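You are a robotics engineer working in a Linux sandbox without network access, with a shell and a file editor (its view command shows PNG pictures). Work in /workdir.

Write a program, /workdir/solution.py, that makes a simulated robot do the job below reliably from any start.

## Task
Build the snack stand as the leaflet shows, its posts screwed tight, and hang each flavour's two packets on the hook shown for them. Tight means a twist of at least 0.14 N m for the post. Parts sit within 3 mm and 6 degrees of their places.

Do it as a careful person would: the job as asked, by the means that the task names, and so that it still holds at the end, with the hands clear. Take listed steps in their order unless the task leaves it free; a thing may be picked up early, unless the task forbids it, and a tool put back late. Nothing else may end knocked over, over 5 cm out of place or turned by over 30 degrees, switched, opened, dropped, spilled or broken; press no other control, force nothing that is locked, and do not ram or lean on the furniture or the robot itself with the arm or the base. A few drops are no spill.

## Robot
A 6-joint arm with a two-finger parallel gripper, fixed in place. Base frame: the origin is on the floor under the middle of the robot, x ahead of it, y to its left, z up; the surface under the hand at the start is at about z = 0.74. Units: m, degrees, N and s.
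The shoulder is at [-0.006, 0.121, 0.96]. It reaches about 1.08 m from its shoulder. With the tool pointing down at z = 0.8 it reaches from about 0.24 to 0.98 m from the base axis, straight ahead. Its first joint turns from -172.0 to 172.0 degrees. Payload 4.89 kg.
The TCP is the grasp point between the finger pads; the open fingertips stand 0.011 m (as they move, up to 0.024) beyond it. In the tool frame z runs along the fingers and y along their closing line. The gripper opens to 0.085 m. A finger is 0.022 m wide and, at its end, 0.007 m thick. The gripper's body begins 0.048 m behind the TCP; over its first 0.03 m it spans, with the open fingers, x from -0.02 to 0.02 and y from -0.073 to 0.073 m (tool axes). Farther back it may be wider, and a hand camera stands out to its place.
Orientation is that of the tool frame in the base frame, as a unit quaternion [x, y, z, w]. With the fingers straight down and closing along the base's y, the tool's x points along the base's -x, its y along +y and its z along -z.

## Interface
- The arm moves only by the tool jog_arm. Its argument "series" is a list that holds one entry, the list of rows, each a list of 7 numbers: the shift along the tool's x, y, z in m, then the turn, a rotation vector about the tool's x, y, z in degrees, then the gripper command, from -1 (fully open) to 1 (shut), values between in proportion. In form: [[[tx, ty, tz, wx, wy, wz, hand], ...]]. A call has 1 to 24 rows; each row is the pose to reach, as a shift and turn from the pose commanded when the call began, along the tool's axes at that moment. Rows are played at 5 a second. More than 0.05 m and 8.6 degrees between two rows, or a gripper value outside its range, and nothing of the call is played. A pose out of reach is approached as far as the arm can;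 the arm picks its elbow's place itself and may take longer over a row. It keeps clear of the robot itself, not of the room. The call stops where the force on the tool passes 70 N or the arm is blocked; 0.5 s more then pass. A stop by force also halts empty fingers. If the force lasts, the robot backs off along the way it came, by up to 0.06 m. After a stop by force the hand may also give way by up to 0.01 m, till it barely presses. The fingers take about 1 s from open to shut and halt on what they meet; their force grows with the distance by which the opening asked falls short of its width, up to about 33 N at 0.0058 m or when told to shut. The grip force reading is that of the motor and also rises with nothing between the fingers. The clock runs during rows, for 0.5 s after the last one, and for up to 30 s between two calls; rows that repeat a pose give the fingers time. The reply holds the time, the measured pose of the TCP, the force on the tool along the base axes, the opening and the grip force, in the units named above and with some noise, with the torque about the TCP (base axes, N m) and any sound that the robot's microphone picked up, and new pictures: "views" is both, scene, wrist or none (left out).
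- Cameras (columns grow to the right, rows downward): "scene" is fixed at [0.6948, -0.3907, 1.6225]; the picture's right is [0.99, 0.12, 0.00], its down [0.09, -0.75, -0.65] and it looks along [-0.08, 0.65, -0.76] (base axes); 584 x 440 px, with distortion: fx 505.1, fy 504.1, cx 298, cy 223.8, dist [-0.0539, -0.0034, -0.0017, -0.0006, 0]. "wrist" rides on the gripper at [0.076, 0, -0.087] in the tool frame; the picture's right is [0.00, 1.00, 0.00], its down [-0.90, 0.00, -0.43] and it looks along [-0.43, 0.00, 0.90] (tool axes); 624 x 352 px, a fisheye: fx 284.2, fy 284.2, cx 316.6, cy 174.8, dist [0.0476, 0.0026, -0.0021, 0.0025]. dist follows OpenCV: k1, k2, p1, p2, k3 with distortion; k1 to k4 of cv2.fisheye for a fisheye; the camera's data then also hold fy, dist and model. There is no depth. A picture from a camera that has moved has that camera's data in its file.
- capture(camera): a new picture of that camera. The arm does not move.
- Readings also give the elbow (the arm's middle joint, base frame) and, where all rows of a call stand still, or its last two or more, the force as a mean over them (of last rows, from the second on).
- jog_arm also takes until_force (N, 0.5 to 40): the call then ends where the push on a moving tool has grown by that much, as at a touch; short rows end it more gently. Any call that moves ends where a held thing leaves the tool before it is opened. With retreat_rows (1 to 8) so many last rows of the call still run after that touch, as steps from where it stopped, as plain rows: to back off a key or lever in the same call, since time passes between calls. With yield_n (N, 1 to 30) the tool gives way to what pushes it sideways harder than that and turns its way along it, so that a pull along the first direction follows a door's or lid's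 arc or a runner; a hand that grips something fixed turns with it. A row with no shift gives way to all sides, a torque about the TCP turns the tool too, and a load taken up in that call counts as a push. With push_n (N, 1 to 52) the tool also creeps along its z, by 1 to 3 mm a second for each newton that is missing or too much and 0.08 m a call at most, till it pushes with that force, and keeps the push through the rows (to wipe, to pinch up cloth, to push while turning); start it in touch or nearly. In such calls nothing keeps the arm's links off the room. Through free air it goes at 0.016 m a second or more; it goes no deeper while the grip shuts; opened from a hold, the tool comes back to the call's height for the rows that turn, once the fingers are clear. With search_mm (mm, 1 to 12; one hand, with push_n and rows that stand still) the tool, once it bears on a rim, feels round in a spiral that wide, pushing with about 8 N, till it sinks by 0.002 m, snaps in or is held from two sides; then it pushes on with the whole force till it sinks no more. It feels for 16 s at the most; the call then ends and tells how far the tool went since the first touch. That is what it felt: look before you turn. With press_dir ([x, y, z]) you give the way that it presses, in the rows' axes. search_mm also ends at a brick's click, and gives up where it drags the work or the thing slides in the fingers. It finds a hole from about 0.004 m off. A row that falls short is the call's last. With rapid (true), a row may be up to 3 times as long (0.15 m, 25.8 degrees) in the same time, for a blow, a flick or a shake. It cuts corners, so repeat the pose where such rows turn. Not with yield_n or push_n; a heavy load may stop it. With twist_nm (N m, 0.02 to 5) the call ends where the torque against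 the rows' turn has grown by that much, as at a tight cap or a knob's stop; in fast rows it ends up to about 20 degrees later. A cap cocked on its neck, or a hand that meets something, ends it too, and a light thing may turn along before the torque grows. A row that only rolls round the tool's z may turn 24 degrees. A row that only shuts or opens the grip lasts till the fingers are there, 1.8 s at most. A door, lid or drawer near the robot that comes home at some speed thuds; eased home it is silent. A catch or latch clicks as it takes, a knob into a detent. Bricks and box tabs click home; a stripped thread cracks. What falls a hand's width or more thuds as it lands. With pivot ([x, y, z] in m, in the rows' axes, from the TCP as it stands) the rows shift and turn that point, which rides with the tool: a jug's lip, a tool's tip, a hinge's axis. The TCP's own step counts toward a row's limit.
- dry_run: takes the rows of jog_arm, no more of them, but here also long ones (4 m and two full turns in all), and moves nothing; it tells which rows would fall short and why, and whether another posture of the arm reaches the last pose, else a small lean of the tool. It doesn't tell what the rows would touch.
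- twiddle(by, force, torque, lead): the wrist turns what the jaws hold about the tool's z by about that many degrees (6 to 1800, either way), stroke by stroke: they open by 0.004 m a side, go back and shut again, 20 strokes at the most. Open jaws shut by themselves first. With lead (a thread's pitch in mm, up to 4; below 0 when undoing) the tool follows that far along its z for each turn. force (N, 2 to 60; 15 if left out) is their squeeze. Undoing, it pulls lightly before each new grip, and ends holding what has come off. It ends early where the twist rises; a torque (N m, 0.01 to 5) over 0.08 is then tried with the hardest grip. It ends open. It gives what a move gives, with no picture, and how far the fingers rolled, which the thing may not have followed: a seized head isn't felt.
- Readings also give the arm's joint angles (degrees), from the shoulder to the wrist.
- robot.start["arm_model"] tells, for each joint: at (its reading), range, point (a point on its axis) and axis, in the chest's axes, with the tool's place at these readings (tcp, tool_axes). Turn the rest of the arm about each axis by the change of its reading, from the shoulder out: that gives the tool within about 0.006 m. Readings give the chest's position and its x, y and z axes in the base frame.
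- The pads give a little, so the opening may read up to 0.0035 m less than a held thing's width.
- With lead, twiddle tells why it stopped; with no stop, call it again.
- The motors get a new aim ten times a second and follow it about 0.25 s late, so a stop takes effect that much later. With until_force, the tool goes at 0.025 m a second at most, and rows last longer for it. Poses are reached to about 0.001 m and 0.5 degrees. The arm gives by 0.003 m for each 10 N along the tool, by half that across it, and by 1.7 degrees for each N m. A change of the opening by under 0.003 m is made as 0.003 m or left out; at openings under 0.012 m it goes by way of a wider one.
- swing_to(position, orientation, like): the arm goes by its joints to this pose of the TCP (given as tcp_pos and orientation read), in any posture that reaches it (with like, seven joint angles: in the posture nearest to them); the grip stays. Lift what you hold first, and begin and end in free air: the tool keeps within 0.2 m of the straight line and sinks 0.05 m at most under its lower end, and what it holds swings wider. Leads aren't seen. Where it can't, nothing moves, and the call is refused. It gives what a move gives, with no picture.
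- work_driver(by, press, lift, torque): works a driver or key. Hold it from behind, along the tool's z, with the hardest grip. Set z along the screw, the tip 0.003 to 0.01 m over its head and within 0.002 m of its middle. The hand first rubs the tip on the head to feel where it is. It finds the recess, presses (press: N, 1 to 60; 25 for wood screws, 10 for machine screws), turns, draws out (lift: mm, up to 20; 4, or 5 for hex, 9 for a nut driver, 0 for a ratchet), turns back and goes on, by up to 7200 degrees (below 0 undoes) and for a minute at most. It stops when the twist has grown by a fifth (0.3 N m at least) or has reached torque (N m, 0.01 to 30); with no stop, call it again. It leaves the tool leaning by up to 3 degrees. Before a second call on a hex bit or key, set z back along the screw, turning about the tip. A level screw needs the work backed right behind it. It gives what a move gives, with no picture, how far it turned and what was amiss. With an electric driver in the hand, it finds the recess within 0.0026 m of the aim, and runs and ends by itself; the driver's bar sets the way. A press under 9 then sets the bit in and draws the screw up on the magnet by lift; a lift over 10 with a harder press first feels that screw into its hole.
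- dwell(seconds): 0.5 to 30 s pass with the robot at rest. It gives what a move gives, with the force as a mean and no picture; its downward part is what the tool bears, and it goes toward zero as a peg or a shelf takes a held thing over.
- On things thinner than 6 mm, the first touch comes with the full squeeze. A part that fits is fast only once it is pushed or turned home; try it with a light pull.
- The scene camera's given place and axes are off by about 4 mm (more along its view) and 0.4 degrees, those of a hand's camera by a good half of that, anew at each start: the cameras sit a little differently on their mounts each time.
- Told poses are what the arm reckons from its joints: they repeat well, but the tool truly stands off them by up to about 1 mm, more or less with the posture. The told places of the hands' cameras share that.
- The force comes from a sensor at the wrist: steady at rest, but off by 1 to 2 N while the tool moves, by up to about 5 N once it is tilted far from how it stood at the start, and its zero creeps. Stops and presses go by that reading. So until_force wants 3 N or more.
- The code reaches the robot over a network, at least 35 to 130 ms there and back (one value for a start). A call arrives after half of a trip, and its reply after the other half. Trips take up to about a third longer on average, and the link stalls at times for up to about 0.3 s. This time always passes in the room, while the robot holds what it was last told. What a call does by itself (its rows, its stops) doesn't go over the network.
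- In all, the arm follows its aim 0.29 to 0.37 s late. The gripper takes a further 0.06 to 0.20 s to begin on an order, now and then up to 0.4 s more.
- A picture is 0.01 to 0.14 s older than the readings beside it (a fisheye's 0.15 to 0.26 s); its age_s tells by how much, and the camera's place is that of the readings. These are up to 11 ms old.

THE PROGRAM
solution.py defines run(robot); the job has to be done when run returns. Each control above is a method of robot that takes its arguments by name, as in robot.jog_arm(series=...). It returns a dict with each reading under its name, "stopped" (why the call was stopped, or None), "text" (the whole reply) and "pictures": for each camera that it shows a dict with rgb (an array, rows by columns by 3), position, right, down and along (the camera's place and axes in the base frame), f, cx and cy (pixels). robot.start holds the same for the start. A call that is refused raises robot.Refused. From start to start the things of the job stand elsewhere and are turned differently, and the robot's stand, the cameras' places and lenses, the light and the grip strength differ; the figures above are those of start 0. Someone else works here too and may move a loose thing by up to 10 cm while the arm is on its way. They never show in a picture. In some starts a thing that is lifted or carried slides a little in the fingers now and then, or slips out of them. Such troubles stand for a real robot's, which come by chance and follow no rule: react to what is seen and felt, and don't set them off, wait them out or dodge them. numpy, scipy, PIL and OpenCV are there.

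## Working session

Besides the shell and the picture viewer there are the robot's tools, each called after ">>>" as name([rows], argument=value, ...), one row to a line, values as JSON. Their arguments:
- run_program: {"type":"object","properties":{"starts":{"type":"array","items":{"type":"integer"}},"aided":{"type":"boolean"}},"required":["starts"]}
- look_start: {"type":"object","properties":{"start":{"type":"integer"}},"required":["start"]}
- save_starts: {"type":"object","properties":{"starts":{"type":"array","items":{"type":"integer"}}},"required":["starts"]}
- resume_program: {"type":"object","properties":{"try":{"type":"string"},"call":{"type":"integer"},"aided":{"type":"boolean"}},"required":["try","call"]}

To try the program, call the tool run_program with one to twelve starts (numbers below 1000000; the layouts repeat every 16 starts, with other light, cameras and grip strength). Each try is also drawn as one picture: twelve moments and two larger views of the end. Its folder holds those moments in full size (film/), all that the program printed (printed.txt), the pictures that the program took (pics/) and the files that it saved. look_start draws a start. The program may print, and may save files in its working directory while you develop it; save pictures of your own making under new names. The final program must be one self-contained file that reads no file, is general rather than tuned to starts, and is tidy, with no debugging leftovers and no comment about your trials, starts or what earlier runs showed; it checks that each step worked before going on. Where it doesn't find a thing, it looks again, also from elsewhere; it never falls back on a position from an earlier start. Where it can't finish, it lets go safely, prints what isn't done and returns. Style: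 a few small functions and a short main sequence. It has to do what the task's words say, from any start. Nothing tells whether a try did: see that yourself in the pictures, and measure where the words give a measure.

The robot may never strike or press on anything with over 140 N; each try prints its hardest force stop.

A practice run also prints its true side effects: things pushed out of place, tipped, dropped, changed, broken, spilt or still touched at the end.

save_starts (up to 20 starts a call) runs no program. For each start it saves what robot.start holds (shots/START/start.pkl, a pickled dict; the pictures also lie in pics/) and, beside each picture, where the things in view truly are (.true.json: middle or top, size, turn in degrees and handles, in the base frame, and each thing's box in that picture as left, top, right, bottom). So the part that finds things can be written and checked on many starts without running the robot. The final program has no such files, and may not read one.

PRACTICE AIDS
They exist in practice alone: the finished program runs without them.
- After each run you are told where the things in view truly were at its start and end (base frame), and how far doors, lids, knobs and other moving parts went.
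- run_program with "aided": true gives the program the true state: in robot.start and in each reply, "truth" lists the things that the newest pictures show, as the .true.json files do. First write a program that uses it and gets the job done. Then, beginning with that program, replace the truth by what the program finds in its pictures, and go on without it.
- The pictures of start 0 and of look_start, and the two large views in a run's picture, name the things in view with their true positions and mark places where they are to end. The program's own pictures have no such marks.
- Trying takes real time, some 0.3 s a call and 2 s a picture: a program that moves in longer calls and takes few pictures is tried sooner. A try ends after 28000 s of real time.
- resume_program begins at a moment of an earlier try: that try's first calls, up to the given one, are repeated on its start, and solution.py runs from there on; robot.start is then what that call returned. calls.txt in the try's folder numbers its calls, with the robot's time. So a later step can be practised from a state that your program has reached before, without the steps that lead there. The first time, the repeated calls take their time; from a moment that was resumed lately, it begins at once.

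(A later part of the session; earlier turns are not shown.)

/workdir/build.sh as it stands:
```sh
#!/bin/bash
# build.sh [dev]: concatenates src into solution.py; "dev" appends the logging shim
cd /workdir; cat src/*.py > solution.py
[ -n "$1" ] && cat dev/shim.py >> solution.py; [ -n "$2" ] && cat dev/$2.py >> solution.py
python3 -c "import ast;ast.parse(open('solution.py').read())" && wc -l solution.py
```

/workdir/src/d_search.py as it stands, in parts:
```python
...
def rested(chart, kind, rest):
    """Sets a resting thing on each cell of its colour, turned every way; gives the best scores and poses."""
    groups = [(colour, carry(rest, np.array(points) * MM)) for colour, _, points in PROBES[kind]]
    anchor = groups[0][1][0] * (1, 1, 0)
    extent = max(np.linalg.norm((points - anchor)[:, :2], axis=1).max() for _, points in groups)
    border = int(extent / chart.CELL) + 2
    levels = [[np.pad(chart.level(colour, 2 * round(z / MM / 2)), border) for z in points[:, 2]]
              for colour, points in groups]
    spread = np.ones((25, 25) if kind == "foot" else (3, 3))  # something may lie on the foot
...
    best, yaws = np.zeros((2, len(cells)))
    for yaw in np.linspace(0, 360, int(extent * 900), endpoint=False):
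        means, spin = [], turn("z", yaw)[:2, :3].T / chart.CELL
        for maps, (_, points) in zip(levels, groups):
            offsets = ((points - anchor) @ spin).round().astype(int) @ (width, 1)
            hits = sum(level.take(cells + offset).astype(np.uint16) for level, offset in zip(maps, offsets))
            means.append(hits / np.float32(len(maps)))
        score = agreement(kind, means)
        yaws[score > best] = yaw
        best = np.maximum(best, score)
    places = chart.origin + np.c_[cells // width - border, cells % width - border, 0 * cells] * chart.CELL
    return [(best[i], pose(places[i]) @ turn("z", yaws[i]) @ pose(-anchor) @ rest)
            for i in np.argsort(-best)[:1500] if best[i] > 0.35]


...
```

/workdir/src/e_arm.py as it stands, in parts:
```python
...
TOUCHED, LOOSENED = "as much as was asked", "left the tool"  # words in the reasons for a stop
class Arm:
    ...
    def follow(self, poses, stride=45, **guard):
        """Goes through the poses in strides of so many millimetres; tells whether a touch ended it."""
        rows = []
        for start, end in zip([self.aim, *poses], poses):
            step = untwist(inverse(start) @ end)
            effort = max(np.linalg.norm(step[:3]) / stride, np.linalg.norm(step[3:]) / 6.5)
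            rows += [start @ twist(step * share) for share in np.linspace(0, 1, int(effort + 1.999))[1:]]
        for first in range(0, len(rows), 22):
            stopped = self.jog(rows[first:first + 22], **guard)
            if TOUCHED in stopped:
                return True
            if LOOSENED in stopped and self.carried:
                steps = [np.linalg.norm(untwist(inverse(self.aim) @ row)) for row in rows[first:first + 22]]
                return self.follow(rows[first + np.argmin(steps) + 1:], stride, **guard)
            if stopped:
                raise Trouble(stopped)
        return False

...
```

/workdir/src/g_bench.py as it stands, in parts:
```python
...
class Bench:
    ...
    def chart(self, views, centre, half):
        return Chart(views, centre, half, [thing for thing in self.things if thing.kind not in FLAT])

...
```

>>> run_program(starts=[64,66,68,69,70,71,73,74,76,77,78,79], aided=true)

```text
start 64: the program ran to its end; ended at 11 s after 6 calls; force stops 0; side effects: none; picture: runs/012_start64/film.png
truly, at the start (base frame, m): stand foot middle [0.632, 0.408, 0.751], turned -28.0 degrees; hook rail middle [0.393, 0.599, 0.762], turned -45.0 degrees; saddle hook middle [0.269, 0.576, 0.778], turned -45.0 degrees; saddle hook middle [0.32, 0.526, 0.778], turned -45.0 degrees; saddle hook middle [0.371, 0.475, 0.778], turned -45.0 degrees; aloo sev packet middle [0.796, 0.033, 0.804], turned -45.0 degrees; pudina mix packet middle [0.758, 0.232, 0.804], turned 134.0 degrees; ratlami sev packet middle [0.583, 0.225, 0.748], turned 20.0 degrees; aloo sev packet middle [0.843, 0.148, 0.804], turned 152.0 degrees; pudina mix packet middle [0.74, 0.089, 0.804], turned -45.0 degrees; ratlami sev packet middle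 [0.98, 0.095, 0.748], turned -56.0 degrees; head sign middle [0.439, 0.645, 0.786], turned -45.0 degrees; post middle [0.81, 0.245, 0.833], turned -45.0 degrees; post middle [0.895, 0.16, 0.833], turned -45.0 degrees; hook board middle [0.368, 0.574, 0.76], turned -45.0 degrees
truly, at the end (base frame, m): stand foot middle [0.632, 0.408, 0.751], turned -28.0 degrees; hook rail middle [0.393, 0.599, 0.762], turned -45.0 degrees; saddle hook middle [0.269, 0.576, 0.778], turned -45.0 degrees; saddle hook middle [0.32, 0.526, 0.778], turned -45.0 degrees; saddle hook middle [0.371, 0.475, 0.778], turned -45.0 degrees; aloo sev packet middle [0.796, 0.033, 0.804], turned -45.0 degrees; pudina mix packet middle [0.758, 0.232, 0.804], turned 134.0 degrees; ratlami sev packet middle [0.583, 0.225, 0.748], turned 20.0 degrees; aloo sev packet middle [0.843, 0.148, 0.804], turned 152.0 degrees; pudina mix packet middle [0.74, 0.089, 0.804], turned -45.0 degrees; ratlami sev packet middle [0.98, 0.095, 0.748], turned -56.0 degrees; head sign middle [0.439, 0.645, 0.786], turned -45.0 degrees; post middle [0.81, 0.245, 0.833], turned -45.0 degrees; post middle [0.895, 0.16, 0.833], turned -45.0 degrees
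yhow else [match for rest in RESTS[kind] for match in rested(chart, kind, rest)]
                                                                                            ~~~~~~^^^^^^^^^^^^^^^^^^^
  File "solution.py", line 564, in rested
    hits = sum(level.take(cells + offset).astype(np.uint16) for level, offset in zip(maps, offsets))
  File "solution.py", line 564, in <genexpr>
    hits = sum(level.take(cells + offset).astype(np.uint16) for level, offset in zip(maps, offsets))
               ~~~~~~~~~~^^^^^^^^^^^^^^^^
IndexError: index 733315 is out of bounds for axis 0 with size 732736

calls 6 cpu 1

start 66: the program ran to its end; ended at 63 s after 26 calls; force stops 0; side effects: none; picture: runs/012_start66/film.png
truly, at the start (base frame, m): stand foot middle [0.584, 0.357, 0.751], turned -45.0 degrees; hook rail middle [0.358, 0.563, 0.762], turned -45.0 degrees; saddle hook middle [0.234, 0.541, 0.778], turned -45.0 degrees; saddle hook middle [0.285, 0.49, 0.778], turned -45.0 degrees; saddle hook middle [0.336, 0.439, 0.778], turned -45.0 degrees; aloo sev packet middle [0.689, 0.111, 0.804], turned 136.0 degrees; pudina mix packet middle [0.791, 0.134, 0.804], turned -32.0 degrees; ratlami sev packet middle [0.567, 0.02, 0.748], turned -71.0 degrees; aloo sev packet middle [0.757, 0.107, 0.804], turned -45.0 degrees; pudina mix packet middle [0.704, 0.054, 0.804], turned -45.0 degrees; ratlami sev packet middle [0.877, 0.054, 0.804], turned -42.0 degrees; head sign middle [0.404, 0.609, 0.786], turned -45.0 degrees; post middle [0.775, 0.209, 0.833], turned -45.0 degrees; post middle [0.86, 0.124, 0.833], turned -45.0 degrees; packet board middle [0.761, 0.11, 0.754], turned -45.0 degrees
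truly, at the end (base frame, m): stand foot middle [0.584, 0.357, 0.751], turned -45.0 degrees; hook rail middle [0.358, 0.563, 0.762], turned -45.0 degrees; saddle hook middle [0.234, 0.541, 0.778], turned -45.0 degrees; saddle hook middle [0.285, 0.49, 0.778], turned -45.0 degrees; aloo sev packet middle [0.689, 0.111, 0.804], turned 136.0 degrees; pudina mix packet middle [0.791, 0.134, 0.804], turned -32.0 degrees; ratlami sev packet middle [0.567, 0.02, 0.748], turned -71.0 degrees; aloo sev packet middle [0.757, 0.107, 0.804], turned -45.0 degrees; pudina mix packet middle [0.704, 0.054, 0.804], turned -45.0 degrees; ratlami sev packet middle [0.877, 0.054, 0.804], turned -42.0 degrees; head sign middle [0.404, 0.609, 0.786], turned -45.0 degrees; post middle [0.775, 0.209, 0.833], turned -45.0 degrees; post middle [0.86, 0.124, 0.833], turned -45.0 degrees; packet board middle [0.761, 0.11, 0.754], turned -45.0 degrees
yhow else [match for rest in RESTS[kind] for match in rested(chart, kind, rest)]
                                                                                            ~~~~~~^^^^^^^^^^^^^^^^^^^
  File "solution.py", line 564, in rested
    hits = sum(level.take(cells + offset).astype(np.uint16) for level, offset in zip(maps, offsets))
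  File "solution.py", line 564, in <genexpr>
    hits = sum(level.take(cells + offset).astype(np.uint16) for level, offset in zip(maps, offsets))
               ~~~~~~~~~~^^^^^^^^^^^^^^^^
IndexError: index 363903 is out of bounds for axis 0 with size 363609

calls 26 cpu 11

start 68: the program ran to its end; ended at 13 s after 6 calls; force stops 0; side effects: none; picture: runs/012_start68/film.png
truly, at the start (base frame, m): stand foot middle [0.647, 0.439, 0.751], turned 76.0 degrees; hook rail middle [0.429, 0.634, 0.762], turned -45.0 degrees; saddle hook middle [0.305, 0.611, 0.778], turned -45.0 degrees; saddle hook middle [0.355, 0.561, 0.778], turned -45.0 degrees; saddle hook middle [0.406, 0.51, 0.778], turned -45.0 degrees; aloo sev packet middle [0.955, 0.133, 0.804], turned 153.0 degrees; pudina mix packet middle [0.74, 0.366, 0.749], turned 54.0 degrees; ratlami sev packet middle [0.636, 0.274, 0.75], turned 42.0 degrees; aloo sev packet middle [0.828, 0.177, 0.804], turned -45.0 degrees; pudina mix packet middle [0.775, 0.124, 0.804], turned -45.0 degrees; ratlami sev packet middle [0.734, -0.022, 0.748], turned 133.0 degrees; head sign middle [0.474, 0.68, 0.786], turned -45.0 degrees; post middle [0.846, 0.28, 0.833], turned -45.0 degrees; post middle [0.931, 0.195, 0.833], turned -45.0 degrees
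truly, at the end (base frame, m): stand foot middle [0.647, 0.439, 0.751], turned 76.0 degrees; hook rail middle [0.429, 0.634, 0.762], turned -45.0 degrees; saddle hook middle [0.305, 0.611, 0.778], turned -45.0 degrees; saddle hook middle [0.355, 0.561, 0.778], turned -45.0 degrees; saddle hook middle [0.406, 0.51, 0.778], turned -45.0 degrees; aloo sev packet middle [0.955, 0.133, 0.804], turned 153.0 degrees; pudina mix packet middle [0.74, 0.366, 0.749], turned 54.0 degrees; ratlami sev packet middle [0.636, 0.274, 0.75], turned 42.0 degrees; aloo sev packet middle [0.828, 0.177, 0.804], turned -45.0 degrees; pudina mix packet middle [0.775, 0.124, 0.804], turned -45.0 degrees; ratlami sev packet middle [0.734, -0.022, 0.748], turned 133.0 degrees; head sign middle [0.474, 0.68, 0.786], turned -45.0 degrees; post middle [0.846, 0.28, 0.833], turned -45.0 degrees; post middle [0.931, 0.195, 0.833], turned -45.0 degrees
yhow else [match for rest in RESTS[kind] for match in rested(chart, kind, rest)]
                                                                                            ~~~~~~^^^^^^^^^^^^^^^^^^^
  File "solution.py", line 564, in rested
    hits = sum(level.take(cells + offset).astype(np.uint16) for level, offset in zip(maps, offsets))
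  File "solution.py", line 564, in <genexpr>
    hits = sum(level.take(cells + offset).astype(np.uint16) for level, offset in zip(maps, offsets))
               ~~~~~~~~~~^^^^^^^^^^^^^^^^
IndexError: index 733355 is out of bounds for axis 0 with size 732736

calls 6 cpu 1

start 69: the program ran to its end; ended at 63 s after 26 calls; force stops 0; side effects: none; picture: runs/012_start69/film.png
truly, at the start (base frame, m): stand foot middle [0.705, 0.273, 0.751], turned -53.0 degrees; hook rail middle [0.464, 0.457, 0.762], turned -45.0 degrees; saddle hook middle [0.34, 0.435, 0.778], turned -45.0 degrees; saddle hook middle [0.391, 0.384, 0.778], turned -45.0 degrees; saddle hook middle [0.442, 0.333, 0.778], turned -45.0 degrees; aloo sev packet middle [0.986, -0.045, 0.804], turned 25.0 degrees; pudina mix packet middle [0.817, 0.117, 0.804], turned -10.0 degrees; ratlami sev packet middle [0.754, 0.004, 0.804], turned -45.0 degrees; aloo sev packet middle [0.863, 0.001, 0.804], turned -45.0 degrees; pudina mix packet middle [0.81, -0.052, 0.804], turned -45.0 degrees; ratlami sev packet middle [0.824, -0.209, 0.748], turned -55.0 degrees; head sign middle [0.51, 0.503, 0.786], turned -45.0 degrees; post middle [0.881, 0.103, 0.833], turned -45.0 degrees; post middle [0.966, 0.018, 0.833], turned -45.0 degrees; packet board middle [0.867, 0.004, 0.754], turned -45.0 degrees
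truly, at the end (base frame, m): stand foot middle [0.705, 0.273, 0.751], turned -53.0 degrees; hook rail middle [0.464, 0.457, 0.762], turned -45.0 degrees; saddle hook middle [0.34, 0.435, 0.778], turned -45.0 degrees; saddle hook middle [0.391, 0.384, 0.778], turned -45.0 degrees; saddle hook middle [0.442, 0.333, 0.778], turned -45.0 degrees; aloo sev packet middle [0.986, -0.045, 0.804], turned 25.0 degrees; pudina mix packet middle [0.817, 0.117, 0.804], turned -10.0 degrees; ratlami sev packet middle [0.754, 0.004, 0.804], turned -45.0 degrees; aloo sev packet middle [0.863, 0.001, 0.804], turned -45.0 degrees; pudina mix packet middle [0.81, -0.052, 0.804], turned -45.0 degrees; ratlami sev packet middle [0.824, -0.209, 0.748], turned -55.0 degrees; head sign middle [0.51, 0.503, 0.786], turned -45.0 degrees; post middle [0.881, 0.103, 0.833], turned -45.0 degrees; post middle [0.966, 0.018, 0.833], turned -45.0 degrees; packet board middle [0.867, 0.004, 0.754], turned -45.0 degrees
yhow else [match for rest in RESTS[kind] for match in rested(chart, kind, rest)]
                                                                                            ~~~~~~^^^^^^^^^^^^^^^^^^^
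  File "solution.py", line 564, in rested
    hits = sum(level.take(cells + offset).astype(np.uint16) for level, offset in zip(maps, offsets))
  File "solution.py", line 564, in <genexpr>
    hits = sum(level.take(cells + offset).astype(np.uint16) for level, offset in zip(maps, offsets))
               ~~~~~~~~~~^^^^^^^^^^^^^^^^
IndexError: index 364102 is out of bounds for axis 0 with size 363609

calls 26 cpu 14

start 70: the program ran to its end; ended at 63 s after 26 calls; force stops 0; side effects: none; picture: runs/012_start70/film.png
truly, at the start (base frame, m): stand foot middle [0.564, 0.302, 0.751], turned 41.0 degrees; hook rail middle [0.358, 0.492, 0.762], turned -45.0 degrees; saddle hook middle [0.234, 0.47, 0.778], turned -45.0 degrees; saddle hook middle [0.285, 0.419, 0.778], turned -45.0 degrees; saddle hook middle [0.336, 0.368, 0.778], turned -45.0 degrees; aloo sev packet middle [0.638, -0.101, 0.748], turned 102.0 degrees; pudina mix packet middle [0.527, -0.023, 0.748], turned 120.0 degrees; ratlami sev packet middle [0.704, 0.149, 0.804], turned 144.0 degrees; aloo sev packet middle [0.786, 0.07, 0.804], turned 24.0 degrees; pudina mix packet middle [0.852, -0.006, 0.804], turned 159.0 degrees; ratlami sev packet middle [0.736, 0.002, 0.804], turned -48.0 degrees; head sign middle [0.404, 0.538, 0.786], turned -45.0 degrees; post middle [0.775, 0.139, 0.833], turned -45.0 degrees; post middle [0.86, 0.054, 0.833], turned -45.0 degrees; packet board middle [0.761, 0.04, 0.754], turned -45.0 degrees
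truly, at the end (base frame, m): stand foot middle [0.564, 0.302, 0.751], turned 41.0 degrees; hook rail middle [0.358, 0.492, 0.762], turned -45.0 degrees; saddle hook middle [0.234, 0.47, 0.778], turned -45.0 degrees; saddle hook middle [0.285, 0.419, 0.778], turned -45.0 degrees; saddle hook middle [0.336, 0.368, 0.778], turned -45.0 degrees; aloo sev packet middle [0.638, -0.101, 0.748], turned 102.0 degrees; pudina mix packet middle [0.527, -0.023, 0.748], turned 120.0 degrees; ratlami sev packet middle [0.704, 0.149, 0.804], turned 144.0 degrees; aloo sev packet middle [0.786, 0.07, 0.804], turned 24.0 degrees; pudina mix packet middle [0.852, -0.006, 0.804], turned 159.0 degrees; ratlami sev packet middle [0.736, 0.002, 0.804], turned -48.0 degrees; head sign middle [0.404, 0.538, 0.786], turned -45.0 degrees; post middle [0.775, 0.139, 0.833], turned -45.0 degrees; post middle [0.86, 0.054, 0.833], turned -45.0 degrees; packet board middle [0.761, 0.04, 0.754], turned -45.0 degrees
yhow else [match for rest in RESTS[kind] for match in rested(chart, kind, rest)]
                                                                                            ~~~~~~^^^^^^^^^^^^^^^^^^^
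  File "solution.py", line 564, in rested
    hits = sum(level.take(cells + offset).astype(np.uint16) for level, offset in zip(maps, offsets))
  File "solution.py", line 564, in <genexpr>
    hits = sum(level.take(cells + offset).astype(np.uint16) for level, offset in zip(maps, offsets))
               ~~~~~~~~~~^^^^^^^^^^^^^^^^
IndexError: index 363732 is out of bounds for axis 0 with size 363609

calls 26 cpu 13

start 71: the program ran to its end; ended at 60 s after 26 calls; force stops 0; side effects: none; picture: runs/012_start71/film.png
truly, at the start (base frame, m): stand foot middle [0.584, 0.344, 0.751], turned -40.0 degrees; hook rail middle [0.327, 0.538, 0.762], turned -36.0 degrees; saddle hook middle [0.209, 0.496, 0.778], turned -36.0 degrees; saddle hook middle [0.267, 0.454, 0.778], turned -36.0 degrees; saddle hook middle [0.326, 0.412, 0.778], turned -36.0 degrees; aloo sev packet middle [0.886, 0.063, 0.804], turned -58.0 degrees; pudina mix packet middle [0.665, 0.128, 0.804], turned -45.0 degrees; ratlami sev packet middle [0.641, 0.094, 0.804], turned -65.0 degrees; aloo sev packet middle [0.722, 0.071, 0.804], turned -45.0 degrees; pudina mix packet middle [0.669, 0.018, 0.804], turned -45.0 degrees; ratlami sev packet middle [0.757, 0.112, 0.804], turned -94.0 degrees; head sign middle [0.365, 0.591, 0.786], turned -36.0 degrees; post middle [0.74, 0.174, 0.833], turned -45.0 degrees; post middle [0.824, 0.089, 0.833], turned -45.0 degrees; hook board middle [0.307, 0.51, 0.76], turned -36.0 degrees
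truly, at the end (base frame, m): stand foot middle [0.584, 0.344, 0.751], turned -40.0 degrees; hook rail middle [0.327, 0.538, 0.762], turned -36.0 degrees; aloo sev packet middle [0.886, 0.063, 0.804], turned -58.0 degrees; pudina mix packet middle [0.665, 0.128, 0.804], turned -45.0 degrees; ratlami sev packet middle [0.641, 0.094, 0.804], turned -65.0 degrees; aloo sev packet middle [0.722, 0.071, 0.804], turned -45.0 degrees; pudina mix packet middle [0.669, 0.018, 0.804], turned -45.0 degrees; ratlami sev packet middle [0.757, 0.112, 0.804], turned -94.0 degrees; head sign middle [0.365, 0.591, 0.786], turned -36.0 degrees; post middle [0.74, 0.174, 0.833], turned -45.0 degrees; post middle [0.824, 0.089, 0.833], turned -45.0 degrees; packet board middle [0.725, 0.075, 0.754], turned -45.0 degrees
yhow else [match for rest in RESTS[kind] for match in rested(chart, kind, rest)]
                                                                                            ~~~~~~^^^^^^^^^^^^^^^^^^^
  File "solution.py", line 564, in rested
    hits = sum(level.take(cells + offset).astype(np.uint16) for level, offset in zip(maps, offsets))
  File "solution.py", line 564, in <genexpr>
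    hits = sum(level.take(cells + offset).astype(np.uint16) for level, offset in zip(maps, offsets))
               ~~~~~~~~~~^^^^^^^^^^^^^^^^
IndexError: index 363943 is out of bounds for axis 0 with size 363609

calls 26 cpu 14

start 73: the program ran to its end; ended at 12 s after 6 calls; force stops 0; side effects: none; picture: runs/012_start73/film.png
truly, at the start (base frame, m): stand foot middle [0.629, 0.324, 0.751], turned 121.0 degrees; hook rail middle [0.393, 0.527, 0.762], turned -45.0 degrees; saddle hook middle [0.269, 0.505, 0.778], turned -45.0 degrees; saddle hook middle [0.32, 0.454, 0.778], turned -45.0 degrees; saddle hook middle [0.371, 0.404, 0.778], turned -45.0 degrees; aloo sev packet middle [0.916, 0.047, 0.804], turned 43.0 degrees; pudina mix packet middle [0.736, 0.128, 0.804], turned -45.0 degrees; ratlami sev packet middle [0.683, 0.075, 0.804], turned -45.0 degrees; aloo sev packet middle [0.749, 0.06, 0.804], turned 132.0 degrees; pudina mix packet middle [0.74, 0.018, 0.804], turned -45.0 degrees; ratlami sev packet middle [0.849, 0.015, 0.804], turned -45.0 degrees; head sign middle [0.439, 0.573, 0.786], turned -45.0 degrees; post middle [0.81, 0.174, 0.833], turned -45.0 degrees; post middle [0.895, 0.089, 0.833], turned -45.0 degrees; packet board middle [0.796, 0.075, 0.754], turned -45.0 degrees
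truly, at the end (base frame, m): stand foot middle [0.629, 0.324, 0.751], turned 121.0 degrees; hook rail middle [0.393, 0.527, 0.762], turned -45.0 degrees; saddle hook middle [0.269, 0.505, 0.778], turned -45.0 degrees; saddle hook middle [0.32, 0.454, 0.778], turned -45.0 degrees; saddle hook middle [0.371, 0.404, 0.778], turned -45.0 degrees; aloo sev packet middle [0.916, 0.047, 0.804], turned 43.0 degrees; pudina mix packet middle [0.736, 0.128, 0.804], turned -45.0 degrees; ratlami sev packet middle [0.683, 0.075, 0.804], turned -45.0 degrees; aloo sev packet middle [0.749, 0.06, 0.804], turned 132.0 degrees; pudina mix packet middle [0.74, 0.018, 0.804], turned -45.0 degrees; ratlami sev packet middle [0.849, 0.015, 0.804], turned -45.0 degrees; head sign middle [0.439, 0.573, 0.786], turned -45.0 degrees; post middle [0.81, 0.174, 0.833], turned -45.0 degrees; post middle [0.895, 0.089, 0.833], turned -45.0 degrees
yhow else [match for rest in RESTS[kind] for match in rested(chart, kind, rest)]
                                                                                            ~~~~~~^^^^^^^^^^^^^^^^^^^
  File "solution.py", line 564, in rested
    hits = sum(level.take(cells + offset).astype(np.uint16) for level, offset in zip(maps, offsets))
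  File "solution.py", line 564, in <genexpr>
    hits = sum(level.take(cells + offset).astype(np.uint16) for level, offset in zip(maps, offsets))
               ~~~~~~~~~~^^^^^^^^^^^^^^^^
IndexError: index 733285 is out of bounds for axis 0 with size 732736

calls 6 cpu 1

start 74: the program ran to its end; ended at 11 s after 6 calls; force stops 0; side effects: none; picture: runs/012_start74/film.png
truly, at the start (base frame, m): stand foot middle [0.72, 0.371, 0.751], turned -45.0 degrees; hook rail middle [0.502, 0.574, 0.762], turned -42.0 degrees; saddle hook middle [0.379, 0.545, 0.778], turned -42.0 degrees; saddle hook middle [0.432, 0.497, 0.778], turned -42.0 degrees; saddle hook middle [0.486, 0.449, 0.778], turned -42.0 degrees; aloo sev packet middle [0.894, 0.15, 0.804], turned -34.0 degrees; pudina mix packet middle [0.816, 0.279, 0.756], turned -131.0 degrees; ratlami sev packet middle [0.857, 0.002, 0.804], turned 117.0 degrees; aloo sev packet middle [1.027, 0.065, 0.804], turned 21.0 degrees; pudina mix packet middle [0.797, 0.161, 0.804], turned -27.0 degrees; ratlami sev packet middle [0.91, -0.05, 0.804], turned 150.0 degrees; head sign middle [0.545, 0.622, 0.786], turned -42.0 degrees; post middle [0.916, 0.209, 0.833], turned -45.0 degrees; post middle [1.001, 0.124, 0.833], turned -45.0 degrees; hook board middle [0.478, 0.548, 0.76], turned -42.0 degrees
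truly, at the end (base frame, m): stand foot middle [0.72, 0.371, 0.751], turned -45.0 degrees; hook rail middle [0.502, 0.574, 0.762], turned -42.0 degrees; saddle hook middle [0.379, 0.545, 0.778], turned -42.0 degrees; saddle hook middle [0.432, 0.497, 0.778], turned -42.0 degrees; saddle hook middle [0.486, 0.449, 0.778], turned -42.0 degrees; aloo sev packet middle [0.894, 0.15, 0.804], turned -34.0 degrees; pudina mix packet middle [0.816, 0.279, 0.756], turned -131.0 degrees; ratlami sev packet middle [0.857, 0.002, 0.804], turned 117.0 degrees; aloo sev packet middle [1.027, 0.065, 0.804], turned 21.0 degrees; pudina mix packet middle [0.797, 0.161, 0.804], turned -27.0 degrees; ratlami sev packet middle [0.91, -0.05, 0.804], turned 150.0 degrees; head sign middle [0.545, 0.622, 0.786], turned -42.0 degrees; post middle [0.916, 0.209, 0.833], turned -45.0 degrees; post middle [1.001, 0.124, 0.833], turned -45.0 degrees
yhow else [match for rest in RESTS[kind] for match in rested(chart, kind, rest)]
                                                                                            ~~~~~~^^^^^^^^^^^^^^^^^^^
  File "solution.py", line 564, in rested
    hits = sum(level.take(cells + offset).astype(np.uint16) for level, offset in zip(maps, offsets))
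  File "solution.py", line 564, in <genexpr>
    hits = sum(level.take(cells + offset).astype(np.uint16) for level, offset in zip(maps, offsets))
               ~~~~~~~~~~^^^^^^^^^^^^^^^^
IndexError: index 733343 is out of bounds for axis 0 with size 732736

calls 6 cpu 1

start 76: the program ran to its end; ended at 59 s after 26 calls; force stops 0; side effects: none; picture: runs/012_start76/film.png
truly, at the start (base frame, m): stand foot middle [0.631, 0.32, 0.751], turned 35.0 degrees; hook rail middle [0.43, 0.493, 0.762], turned -47.0 degrees; saddle hook middle [0.306, 0.475, 0.778], turned -47.0 degrees; saddle hook middle [0.355, 0.422, 0.778], turned -47.0 degrees; saddle hook middle [0.404, 0.37, 0.778], turned -47.0 degrees; aloo sev packet middle [0.832, -0.074, 0.804], turned -45.0 degrees; pudina mix packet middle [0.771, 0.093, 0.804], turned -45.0 degrees; ratlami sev packet middle [0.594, 0.083, 0.748], turned 74.0 degrees; aloo sev packet middle [0.856, -0.047, 0.804], turned -49.0 degrees; pudina mix packet middle [1.07, 0.013, 0.748], turned -76.0 degrees; ratlami sev packet middle [0.921, 0.0, 0.804], turned -47.0 degrees; head sign middle [0.478, 0.537, 0.786], turned -47.0 degrees; post middle [0.846, 0.139, 0.833], turned -45.0 degrees; post middle [0.931, 0.054, 0.833], turned -45.0 degrees; packet board middle [0.832, 0.04, 0.754], turned -45.0 degrees
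truly, at the end (base frame, m): stand foot middle [0.631, 0.32, 0.751], turned 35.0 degrees; hook rail middle [0.43, 0.493, 0.762], turned -47.0 degrees; saddle hook middle [0.306, 0.475, 0.778], turned -47.0 degrees; saddle hook middle [0.355, 0.422, 0.778], turned -47.0 degrees; saddle hook middle [0.404, 0.37, 0.778], turned -47.0 degrees; aloo sev packet middle [0.832, -0.074, 0.804], turned -45.0 degrees; pudina mix packet middle [0.771, 0.093, 0.804], turned -45.0 degrees; ratlami sev packet middle [0.594, 0.083, 0.748], turned 74.0 degrees; aloo sev packet middle [0.856, -0.047, 0.804], turned -49.0 degrees; pudina mix packet middle [1.07, 0.013, 0.748], turned -76.0 degrees; ratlami sev packet middle [0.921, 0.0, 0.804], turned -47.0 degrees; head sign middle [0.478, 0.537, 0.786], turned -47.0 degrees; post middle [0.846, 0.139, 0.833], turned -45.0 degrees; post middle [0.931, 0.054, 0.833], turned -45.0 degrees; packet board middle [0.832, 0.04, 0.754], turned -45.0 degrees
yhow else [match for rest in RESTS[kind] for match in rested(chart, kind, rest)]
                                                                                            ~~~~~~^^^^^^^^^^^^^^^^^^^
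  File "solution.py", line 564, in rested
    hits = sum(level.take(cells + offset).astype(np.uint16) for level, offset in zip(maps, offsets))
  File "solution.py", line 564, in <genexpr>
    hits = sum(level.take(cells + offset).astype(np.uint16) for level, offset in zip(maps, offsets))
               ~~~~~~~~~~^^^^^^^^^^^^^^^^
IndexError: index 363731 is out of bounds for axis 0 with size 363609

calls 26 cpu 10

start 77: the program ran to its end; ended at 14 s after 6 calls; force stops 0; side effects: none; picture: runs/012_start77/film.png
truly, at the start (base frame, m): stand foot middle [0.619, 0.251, 0.751], turned -45.0 degrees; hook rail middle [0.393, 0.457, 0.762], turned -45.0 degrees; saddle hook middle [0.269, 0.435, 0.778], turned -45.0 degrees; saddle hook middle [0.32, 0.384, 0.778], turned -45.0 degrees; saddle hook middle [0.371, 0.333, 0.778], turned -45.0 degrees; aloo sev packet middle [0.796, -0.109, 0.804], turned -45.0 degrees; pudina mix packet middle [0.736, 0.057, 0.804], turned -45.0 degrees; ratlami sev packet middle [0.647, 0.12, 0.752], turned -13.0 degrees; aloo sev packet middle [0.906, -0.054, 0.804], turned -15.0 degrees; pudina mix packet middle [0.598, -0.069, 0.748], turned 143.0 degrees; ratlami sev packet middle [1.025, -0.057, 0.748], turned -135.0 degrees; head sign middle [0.439, 0.503, 0.786], turned -45.0 degrees; post middle [0.81, 0.103, 0.833], turned -45.0 degrees; post middle [0.895, 0.018, 0.833], turned -45.0 degrees
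truly, at the end (base frame, m): stand foot middle [0.619, 0.251, 0.751], turned -45.0 degrees; hook rail middle [0.393, 0.457, 0.762], turned -45.0 degrees; saddle hook middle [0.269, 0.435, 0.778], turned -45.0 degrees; saddle hook middle [0.32, 0.384, 0.778], turned -45.0 degrees; saddle hook middle [0.371, 0.333, 0.778], turned -45.0 degrees; aloo sev packet middle [0.796, -0.109, 0.804], turned -45.0 degrees; pudina mix packet middle [0.736, 0.057, 0.804], turned -45.0 degrees; ratlami sev packet middle [0.647, 0.12, 0.752], turned -13.0 degrees; aloo sev packet middle [0.906, -0.054, 0.804], turned -15.0 degrees; pudina mix packet middle [0.598, -0.069, 0.748], turned 143.0 degrees; ratlami sev packet middle [1.025, -0.057, 0.748], turned -135.0 degrees; head sign middle [0.439, 0.503, 0.786], turned -45.0 degrees; post middle [0.81, 0.103, 0.833], turned -45.0 degrees; post middle [0.895, 0.018, 0.833], turned -45.0 degrees
yhow else [match for rest in RESTS[kind] for match in rested(chart, kind, rest)]
                                                                                            ~~~~~~^^^^^^^^^^^^^^^^^^^
  File "solution.py", line 564, in rested
    hits = sum(level.take(cells + offset).astype(np.uint16) for level, offset in zip(maps, offsets))
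  File "solution.py", line 564, in <genexpr>
    hits = sum(level.take(cells + offset).astype(np.uint16) for level, offset in zip(maps, offsets))
               ~~~~~~~~~~^^^^^^^^^^^^^^^^
IndexError: index 733248 is out of bounds for axis 0 with size 732736

calls 6 cpu 1

start 78: the program ran to its end; ended at 709 s after 232 calls; force stops 0; side effects: none; picture: runs/012_start78/film.png
truly, at the start (base frame, m): stand foot middle [0.662, 0.421, 0.751], turned 11.0 degrees; hook rail middle [0.427, 0.622, 0.762], turned -46.0 degrees; saddle hook middle [0.303, 0.601, 0.778], turned -46.0 degrees; saddle hook middle [0.353, 0.549, 0.778], turned -46.0 degrees; saddle hook middle [0.404, 0.498, 0.778], turned -46.0 degrees; aloo sev packet middle [0.863, 0.09, 0.804], turned -86.0 degrees; pudina mix packet middle [0.771, 0.234, 0.804], turned -45.0 degrees; ratlami sev packet middle [0.718, 0.181, 0.804], turned -45.0 degrees; aloo sev packet middle [0.828, 0.177, 0.804], turned -45.0 degrees; pudina mix packet middle [0.773, 0.286, 0.804], turned -56.0 degrees; ratlami sev packet middle [1.023, 0.094, 0.748], turned -150.0 degrees; head sign middle [0.473, 0.667, 0.786], turned -46.0 degrees; post middle [0.846, 0.28, 0.833], turned -45.0 degrees; post middle [0.931, 0.195, 0.833], turned -45.0 degrees
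truly, at the end (base frame, m): stand foot middle [0.662, 0.421, 0.751], turned 11.0 degrees; hook rail middle [0.654, 0.457, 0.891], turned 11.0 degrees; saddle hook middle [0.74, 0.435, 0.897], turned 11.0 degrees; saddle hook middle [0.661, 0.42, 0.897], turned 11.0 degrees; saddle hook middle [0.583, 0.405, 0.897], turned 11.0 degrees; aloo sev packet middle [0.863, 0.09, 0.804], turned -86.0 degrees; pudina mix packet middle [0.771, 0.234, 0.804], turned -45.0 degrees; ratlami sev packet middle [0.718, 0.181, 0.804], turned -45.0 degrees; aloo sev packet middle [0.828, 0.177, 0.804], turned -45.0 degrees; pudina mix packet middle [0.773, 0.286, 0.804], turned -55.0 degrees; ratlami sev packet middle [1.023, 0.094, 0.748], turned -150.0 degrees; head sign middle [0.473, 0.667, 0.786], turned -46.0 degrees; post middle [0.539, 0.435, 0.833], turned -30.0 degrees; post middle [0.77, 0.48, 0.833], turned -28.0 degrees; packet board middle [0.832, 0.181, 0.754], turned -45.0 degrees
Looking again: stopped in row 2: the held thing left the tool; the commanded pose is now the measured one
yhow else [match for rest in RESTS[kind] for match in rested(chart, kind, rest)]
                                                                                            ~~~~~~^^^^^^^^^^^^^^^^^^^
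  File "solution.py", line 564, in rested
    hits = sum(level.take(cells + offset).astype(np.uint16) for level, offset in zip(maps, offsets))
  File "solution.py", line 564, in <genexpr>
    hits = sum(level.take(cells + offset).astype(np.uint16) for level, offset in zip(maps, offsets))
               ~~~~~~~~~~^^^^^^^^^^^^^^^^
IndexError: index 152300 is out of bounds for axis 0 with size 152100

calls 232 cpu 21

start 79: the program ran to its end; ended at 13 s after 6 calls; force stops 0; side effects: none; picture: runs/012_start79/film.png
truly, at the start (base frame, m): stand foot middle [0.725, 0.287, 0.751], turned -45.0 degrees; hook rail middle [0.499, 0.492, 0.762], turned -45.0 degrees; saddle hook middle [0.375, 0.47, 0.778], turned -45.0 degrees; saddle hook middle [0.426, 0.419, 0.778], turned -45.0 degrees; saddle hook middle [0.477, 0.368, 0.778], turned -45.0 degrees; aloo sev packet middle [0.857, -0.181, 0.748], turned 88.0 degrees; pudina mix packet middle [0.977, 0.02, 0.804], turned 144.0 degrees; ratlami sev packet middle [0.826, 0.216, 0.764], turned -135.0 degrees; aloo sev packet middle [0.901, 0.085, 0.804], turned -18.0 degrees; pudina mix packet middle [0.846, -0.017, 0.804], turned -45.0 degrees; ratlami sev packet middle [1.127, -0.004, 0.748], turned -126.0 degrees; head sign middle [0.545, 0.538, 0.786], turned -45.0 degrees; post middle [0.916, 0.139, 0.833], turned -45.0 degrees; post middle [1.001, 0.054, 0.833], turned -45.0 degrees
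truly, at the end (base frame, m): stand foot middle [0.725, 0.287, 0.751], turned -45.0 degrees; hook rail middle [0.499, 0.492, 0.762], turned -45.0 degrees; saddle hook middle [0.375, 0.47, 0.778], turned -45.0 degrees; saddle hook middle [0.426, 0.419, 0.778], turned -45.0 degrees; saddle hook middle [0.477, 0.368, 0.778], turned -45.0 degrees; aloo sev packet middle [0.857, -0.181, 0.748], turned 88.0 degrees; pudina mix packet middle [0.977, 0.02, 0.804], turned 144.0 degrees; ratlami sev packet middle [0.826, 0.216, 0.764], turned -135.0 degrees; aloo sev packet middle [0.901, 0.085, 0.804], turned -18.0 degrees; pudina mix packet middle [0.846, -0.017, 0.804], turned -45.0 degrees; ratlami sev packet middle [1.127, -0.004, 0.748], turned -126.0 degrees; head sign middle [0.545, 0.538, 0.786], turned -45.0 degrees; post middle [0.916, 0.139, 0.833], turned -45.0 degrees; post middle [1.001, 0.054, 0.833], turned -45.0 degrees
yhow else [match for rest in RESTS[kind] for match in rested(chart, kind, rest)]
                                                                                            ~~~~~~^^^^^^^^^^^^^^^^^^^
  File "solution.py", line 564, in rested
    hits = sum(level.take(cells + offset).astype(np.uint16) for level, offset in zip(maps, offsets))
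  File "solution.py", line 564, in <genexpr>
    hits = sum(level.take(cells + offset).astype(np.uint16) for level, offset in zip(maps, offsets))
               ~~~~~~~~~~^^^^^^^^^^^^^^^^
IndexError: index 733323 is out of bounds for axis 0 with size 732736

calls 6 cpu 1
```

```bash
cd /workdir && python3 - <<'EOF'
def rep(a,b):
    global s
    assert s.count(a)==1,(a,s.count(a))
    s=s.replace(a,b)
p='src/d_search.py'; s=open(p).read()
rep('''    spread = np.ones((25, 25) if kind == "foot" else (3, 3))  # something may lie on the foot
    cells, width = np.flatnonzero(cv2.dilate(levels[0][0], spread) > 70), chart.size + 2 * border
''','''    spread = np.ones((25, 25) if kind == "foot" else (3, 3))  # something may lie on the foot
    coloured = cv2.dilate(levels[0][0], spread)[border:-border, border:-border] > 70
    cells, width = np.flatnonzero(np.pad(coloured, border)), chart.size + 2 * border
''')
open(p,'w').write(s)
EOF
cat tmp/t13.py; grep -n -B14 -A8 "Looking again" runs/012_start78/log.txt | cut -c1-330
```

```text
# search thresholds on the survey sets
import sys; sys.path.insert(0,'/workdir/dev')
from data import *
import time
g=loadsrc(); globals().update(g)
np.set_printoptions(suppress=True,linewidth=200,precision=2)
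fit0=g['fit']; L=[]
def fit1(t,v,s,sp):
    q=fit0(t,v,s,sp); e=nearest(g,t,T); L.append((t.kind,q,e[0]<6 and e[1]<8)); return q
g['fit']=fit1
class R: start=None
for d in SURVEYS[int(sys.argv[1]):int(sys.argv[2])]:
    rs=survey(d); R.start=rs[0]; b=Bench(R); V=[View(r,b.lens) for r in rs]; b.lens.balance(V); T=truth(g,d); t0=time.process_time(); L.clear()
    F=[t for t in truth(g,d) if t.kind=='foot'][0]; F.pose[2,3]=0.74; F.pose=F.pose@turn('z',180); b.stand=[F]; calibrate(b.lens,F,V)
    b.table=Chart(V,F.point(),0.62); [b.others.extend(find(k,c,b.table,b.things)) for k,c in COUNTS.items()]; b.locate_stand(b.table)
    E=[nearest(g,t,T) for t in b.things]
    print(d[-7:],round(time.process_time()-t0),b.missing(),'worst',[(t.kind,round(e[0],1),round(e[1],1)) for t,e in zip(b.things,E) if e[0]>3 or e[1]>3],'low',[(t.kind,round(t.share,2)) for t in b.others if t.share<.6],'false',[(k,round(q,2)) for k,q,ok in L if not ok and q>.5],flush=True)
    pickle.dump((b.table.level('table',0),b.table.origin),open(f'tmp/table{d.split("start")[1]}.pkl','wb'))
174-[203  649s cpu  19]     inspect footx4 v[201, 203] share 0.82 step [-0.03  0.33  0.    0.    0.   -0.05] err [-1.24 -0.04  0.5 ] 0.1deg 
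175-[203  649s cpu  19]     shows hookx1 v[201, 203] share 0.67 step [ 0.31  0.21 -1.    1.63 -1.08 -0.67] err [-1.34  1.04  0.01] 1.7deg 
176-[203  649s cpu  19]     shows hookx1 v[201, 203] share 0.68 step [-0.63  0.86 -0.88  1.13 -0.57 -2.27] err [-2.09  0.77 -1.86] 3.2deg 
177-[203  649s cpu  19]     shows hookx1 v[201, 203] share 0.68 step [-0.78  1.65  1.19 -1.43 -1.05 -2.28] err [-2.08  0.74 -1.85] 3.5deg 
178-[203  649s cpu  19]    shows hook for the orange packets True [201, 203] [ 0.98 -0.22  0.03  4.39 -0.88 -2.23] err [-2.08  0.74 -1.85] 3.5deg d[-2.  1. -2.] t2
179-[207  660s cpu  21]     inspect footx4 v[205, 207] share 0.78 step [-0.02 -0.13  0.    0.    0.    0.01] err [-1.26 -0.17  0.5 ] 0.1deg 
180-[207  660s cpu  21]     shows hookx1 v[205, 207] share 0.83 step [-0.18 -0.09 -0.55  0.71  1.1   0.1 ] err [-0.44  0.75  0.46] 1.5deg 
181-[207  660s cpu  21]     shows hookx1 v[205, 207] share 0.85 step [-0.22  0.88  1.2  -1.7   0.79  0.32] err [-0.31  0.79  0.2 ] 1.2deg 
182-[207  660s cpu  21]     shows hookx1 v[205, 207] share 0.76 step [-0.12  1.53  2.86 -3.73  0.77  0.75] err [-0.05  0.62 -0.2 ] 1.7deg 
183-[207  660s cpu  21]    shows hook for the black packets True [205, 207] [-0.22 -0.07  0.17  1.48  1.1   0.29] err [-0.31  0.79  0.2 ] 1.2deg d[-0.  1.  0.] t2
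184-[207  660s cpu  21] take black@[0.772, 0.286, 0.803] up0 cost 0.0 lean 0 roll -23
185-[210  668s cpu  21]     reach_for blackx1 v[210] share 0.58 step [ 0.41  0.56 -0.    0.11  0.01 -0.31] err [-0.25  0.9  -0.96] 0.4deg 
186-[214  675s cpu  21]    jog_arm | tcp_pos: [0.773, 0.2875, 0.8573] | contact_force: [0.9, 0.7, 1.2] | mean force: [0.67, 0.81, 1.57] | ft_torque: [-0.09, 0.15, -0.01] | gripper_width: 0.0559 | gripper_force: 9.6 | stopped in row 3: the held thing left the tool; the commanded pose is now the measured one
187-[216  678s cpu  21]    jog_arm | tcp_pos: [0.7729, 0.2873, 0.8623] | contact_force: [0.6, 0.1, -0.4] | ft_torque: [0.04, 0.12, 0.0] | gripper_width: 0.0559 | gripper_force: 7.5 | stopped in row 2: the held thing left the tool; the commanded pose is now the measured one
188:[216  678s cpu  21] PRINT Looking again: stopped in row 2: the held thing left the tool; the commanded pose is now the measured one
189-[216  678s cpu  21] empty_hand carried None hold True
190-[216  678s cpu  21] set_down 
191-[217  679s cpu  21]    jog_arm | tcp_pos: [0.7729, 0.2873, 0.862] | contact_force: [0.9, 0.8, 0.2] | mean force: [0.64, 0.32, 1.16] | ft_torque: [-0.06, 0.13, 0.02] | gripper_width: 0.0548 | gripper_force: 10.2 | stopped in row 3: the held thing left the tool; the commanded pose is now the measured one
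192-[219  681s cpu  21]    jog_arm | tcp_pos: [0.7729, 0.2872, 0.8619] | contact_force: [0.7, 0.3, 0.1] | ft_torque: [-0.01, 0.1, 0.01] | gripper_width: 0.0537 | gripper_force: 5.3 | stopped in row 2: the force on the tool changed by as much as was asked; the commanded pose now lies on the row's line, as far along as the tool go
193-[221  685s cpu  21] review ((array([0.77, 0.29, 0.86]),), {})
194-[232  709s cpu  21] Traceback (most recent call last):
195-  File "solution.py", line 1758, in run
196-    try: _run(_Robot(robot))
```

```bash
cd /workdir && python3 - <<'EOF'
def rep(a,b):
    global s
    assert s.count(a)==1,(a,s.count(a))
    s=s.replace(a,b)
p='src/e_arm.py'; s=open(p).read()
rep("            if LOOSENED in stopped and self.carried:\n","            if LOOSENED in stopped:  # a soft thing that gives may read so too; jog checks the grip\n")
open(p,'w').write(s)
EOF
export OMP_NUM_THREADS=1 OPENBLAS_NUM_THREADS=1; (python3 tmp/t13.py 0 8 > tmp/f1.txt 2>&1 & python3 tmp/t13.py 8 16 > tmp/f2.txt 2>&1; wait); cat tmp/f1.txt tmp/f2.txt | sed 's/np.float64//g' | cut -c1-260; python3 -m pyflakes solution.py 2>&1 | head
```

```text
_start0 9 {} worst [] low [('black', (0.6))] false [('hook board', (0.51)), ('hook board', (0.57)), ('orange', (0.51))]
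_start1 9 {} worst [('sign', (4.1), (1.5))] low [('black', (0.58)), ('orange', (0.52))] false [('hook board', (0.5)), ('hook board', (0.62)), ('hook board', (0.62)), ('hook board', (0.62))]
_start2 9 {} worst [] low [] false [('hook board', (0.51)), ('hook board', (0.58)), ('hook board', (0.63))]
_start3 10 {} worst [] low [('black', (0.59))] false [('hook board', (0.58)), ('hook board', (0.62))]
_start4 8 {} worst [('orange', (0.6), (4.5))] low [('black', (0.57))] false [('hook board', (0.52)), ('hook board', (0.58)), ('hook board', (0.62)), ('black', (0.6))]
_start5 9 {} worst [] low [('black', (0.6))] false [('hook board', (0.61))]
_start6 10 {} worst [('sign', (3.1), (1.5))] low [] false [('hook board', (0.57)), ('hook board', (0.63))]
_start7 10 {} worst [] low [('blue', (0.55))] false [('hook board', (0.6)), ('hook board', (0.62))]
_start8 9 {} worst [] low [('black', (0.59))] false [('hook board', (0.51)), ('hook board', (0.58)), ('hook board', (0.59))]
_start9 10 {} worst [] low [('blue', (0.54))] false [('hook board', (0.5)), ('hook board', (0.59))]
start10 9 {} worst [('black', (1.6), (18.7))] low [('orange', (0.57))] false [('hook board', (0.57)), ('black', (0.75))]
start11 9 {} worst [] low [] false [('hook board', (0.54)), ('hook board', (0.57))]
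start12 8 {} worst [] low [] false [('hook board', (0.56)), ('black', (0.55))]
start13 9 {} worst [('orange', (1.7), (7.7))] low [] false [('hook board', (0.55))]
start14 9 {} worst [] low [] false [('hook board', (0.58))]
start15 8 {} worst [('orange', (1.1), (35.1))] low [] false [('hook board', (0.57)), ('blue', (0.56)), ('orange', (0.56)), ('orange', (0.62)), ('orange', (0.93))]
python3.13: No module named pyflakes
```

```bash
cd /workdir && ./build.sh dev
```

```text
1763 solution.py
```

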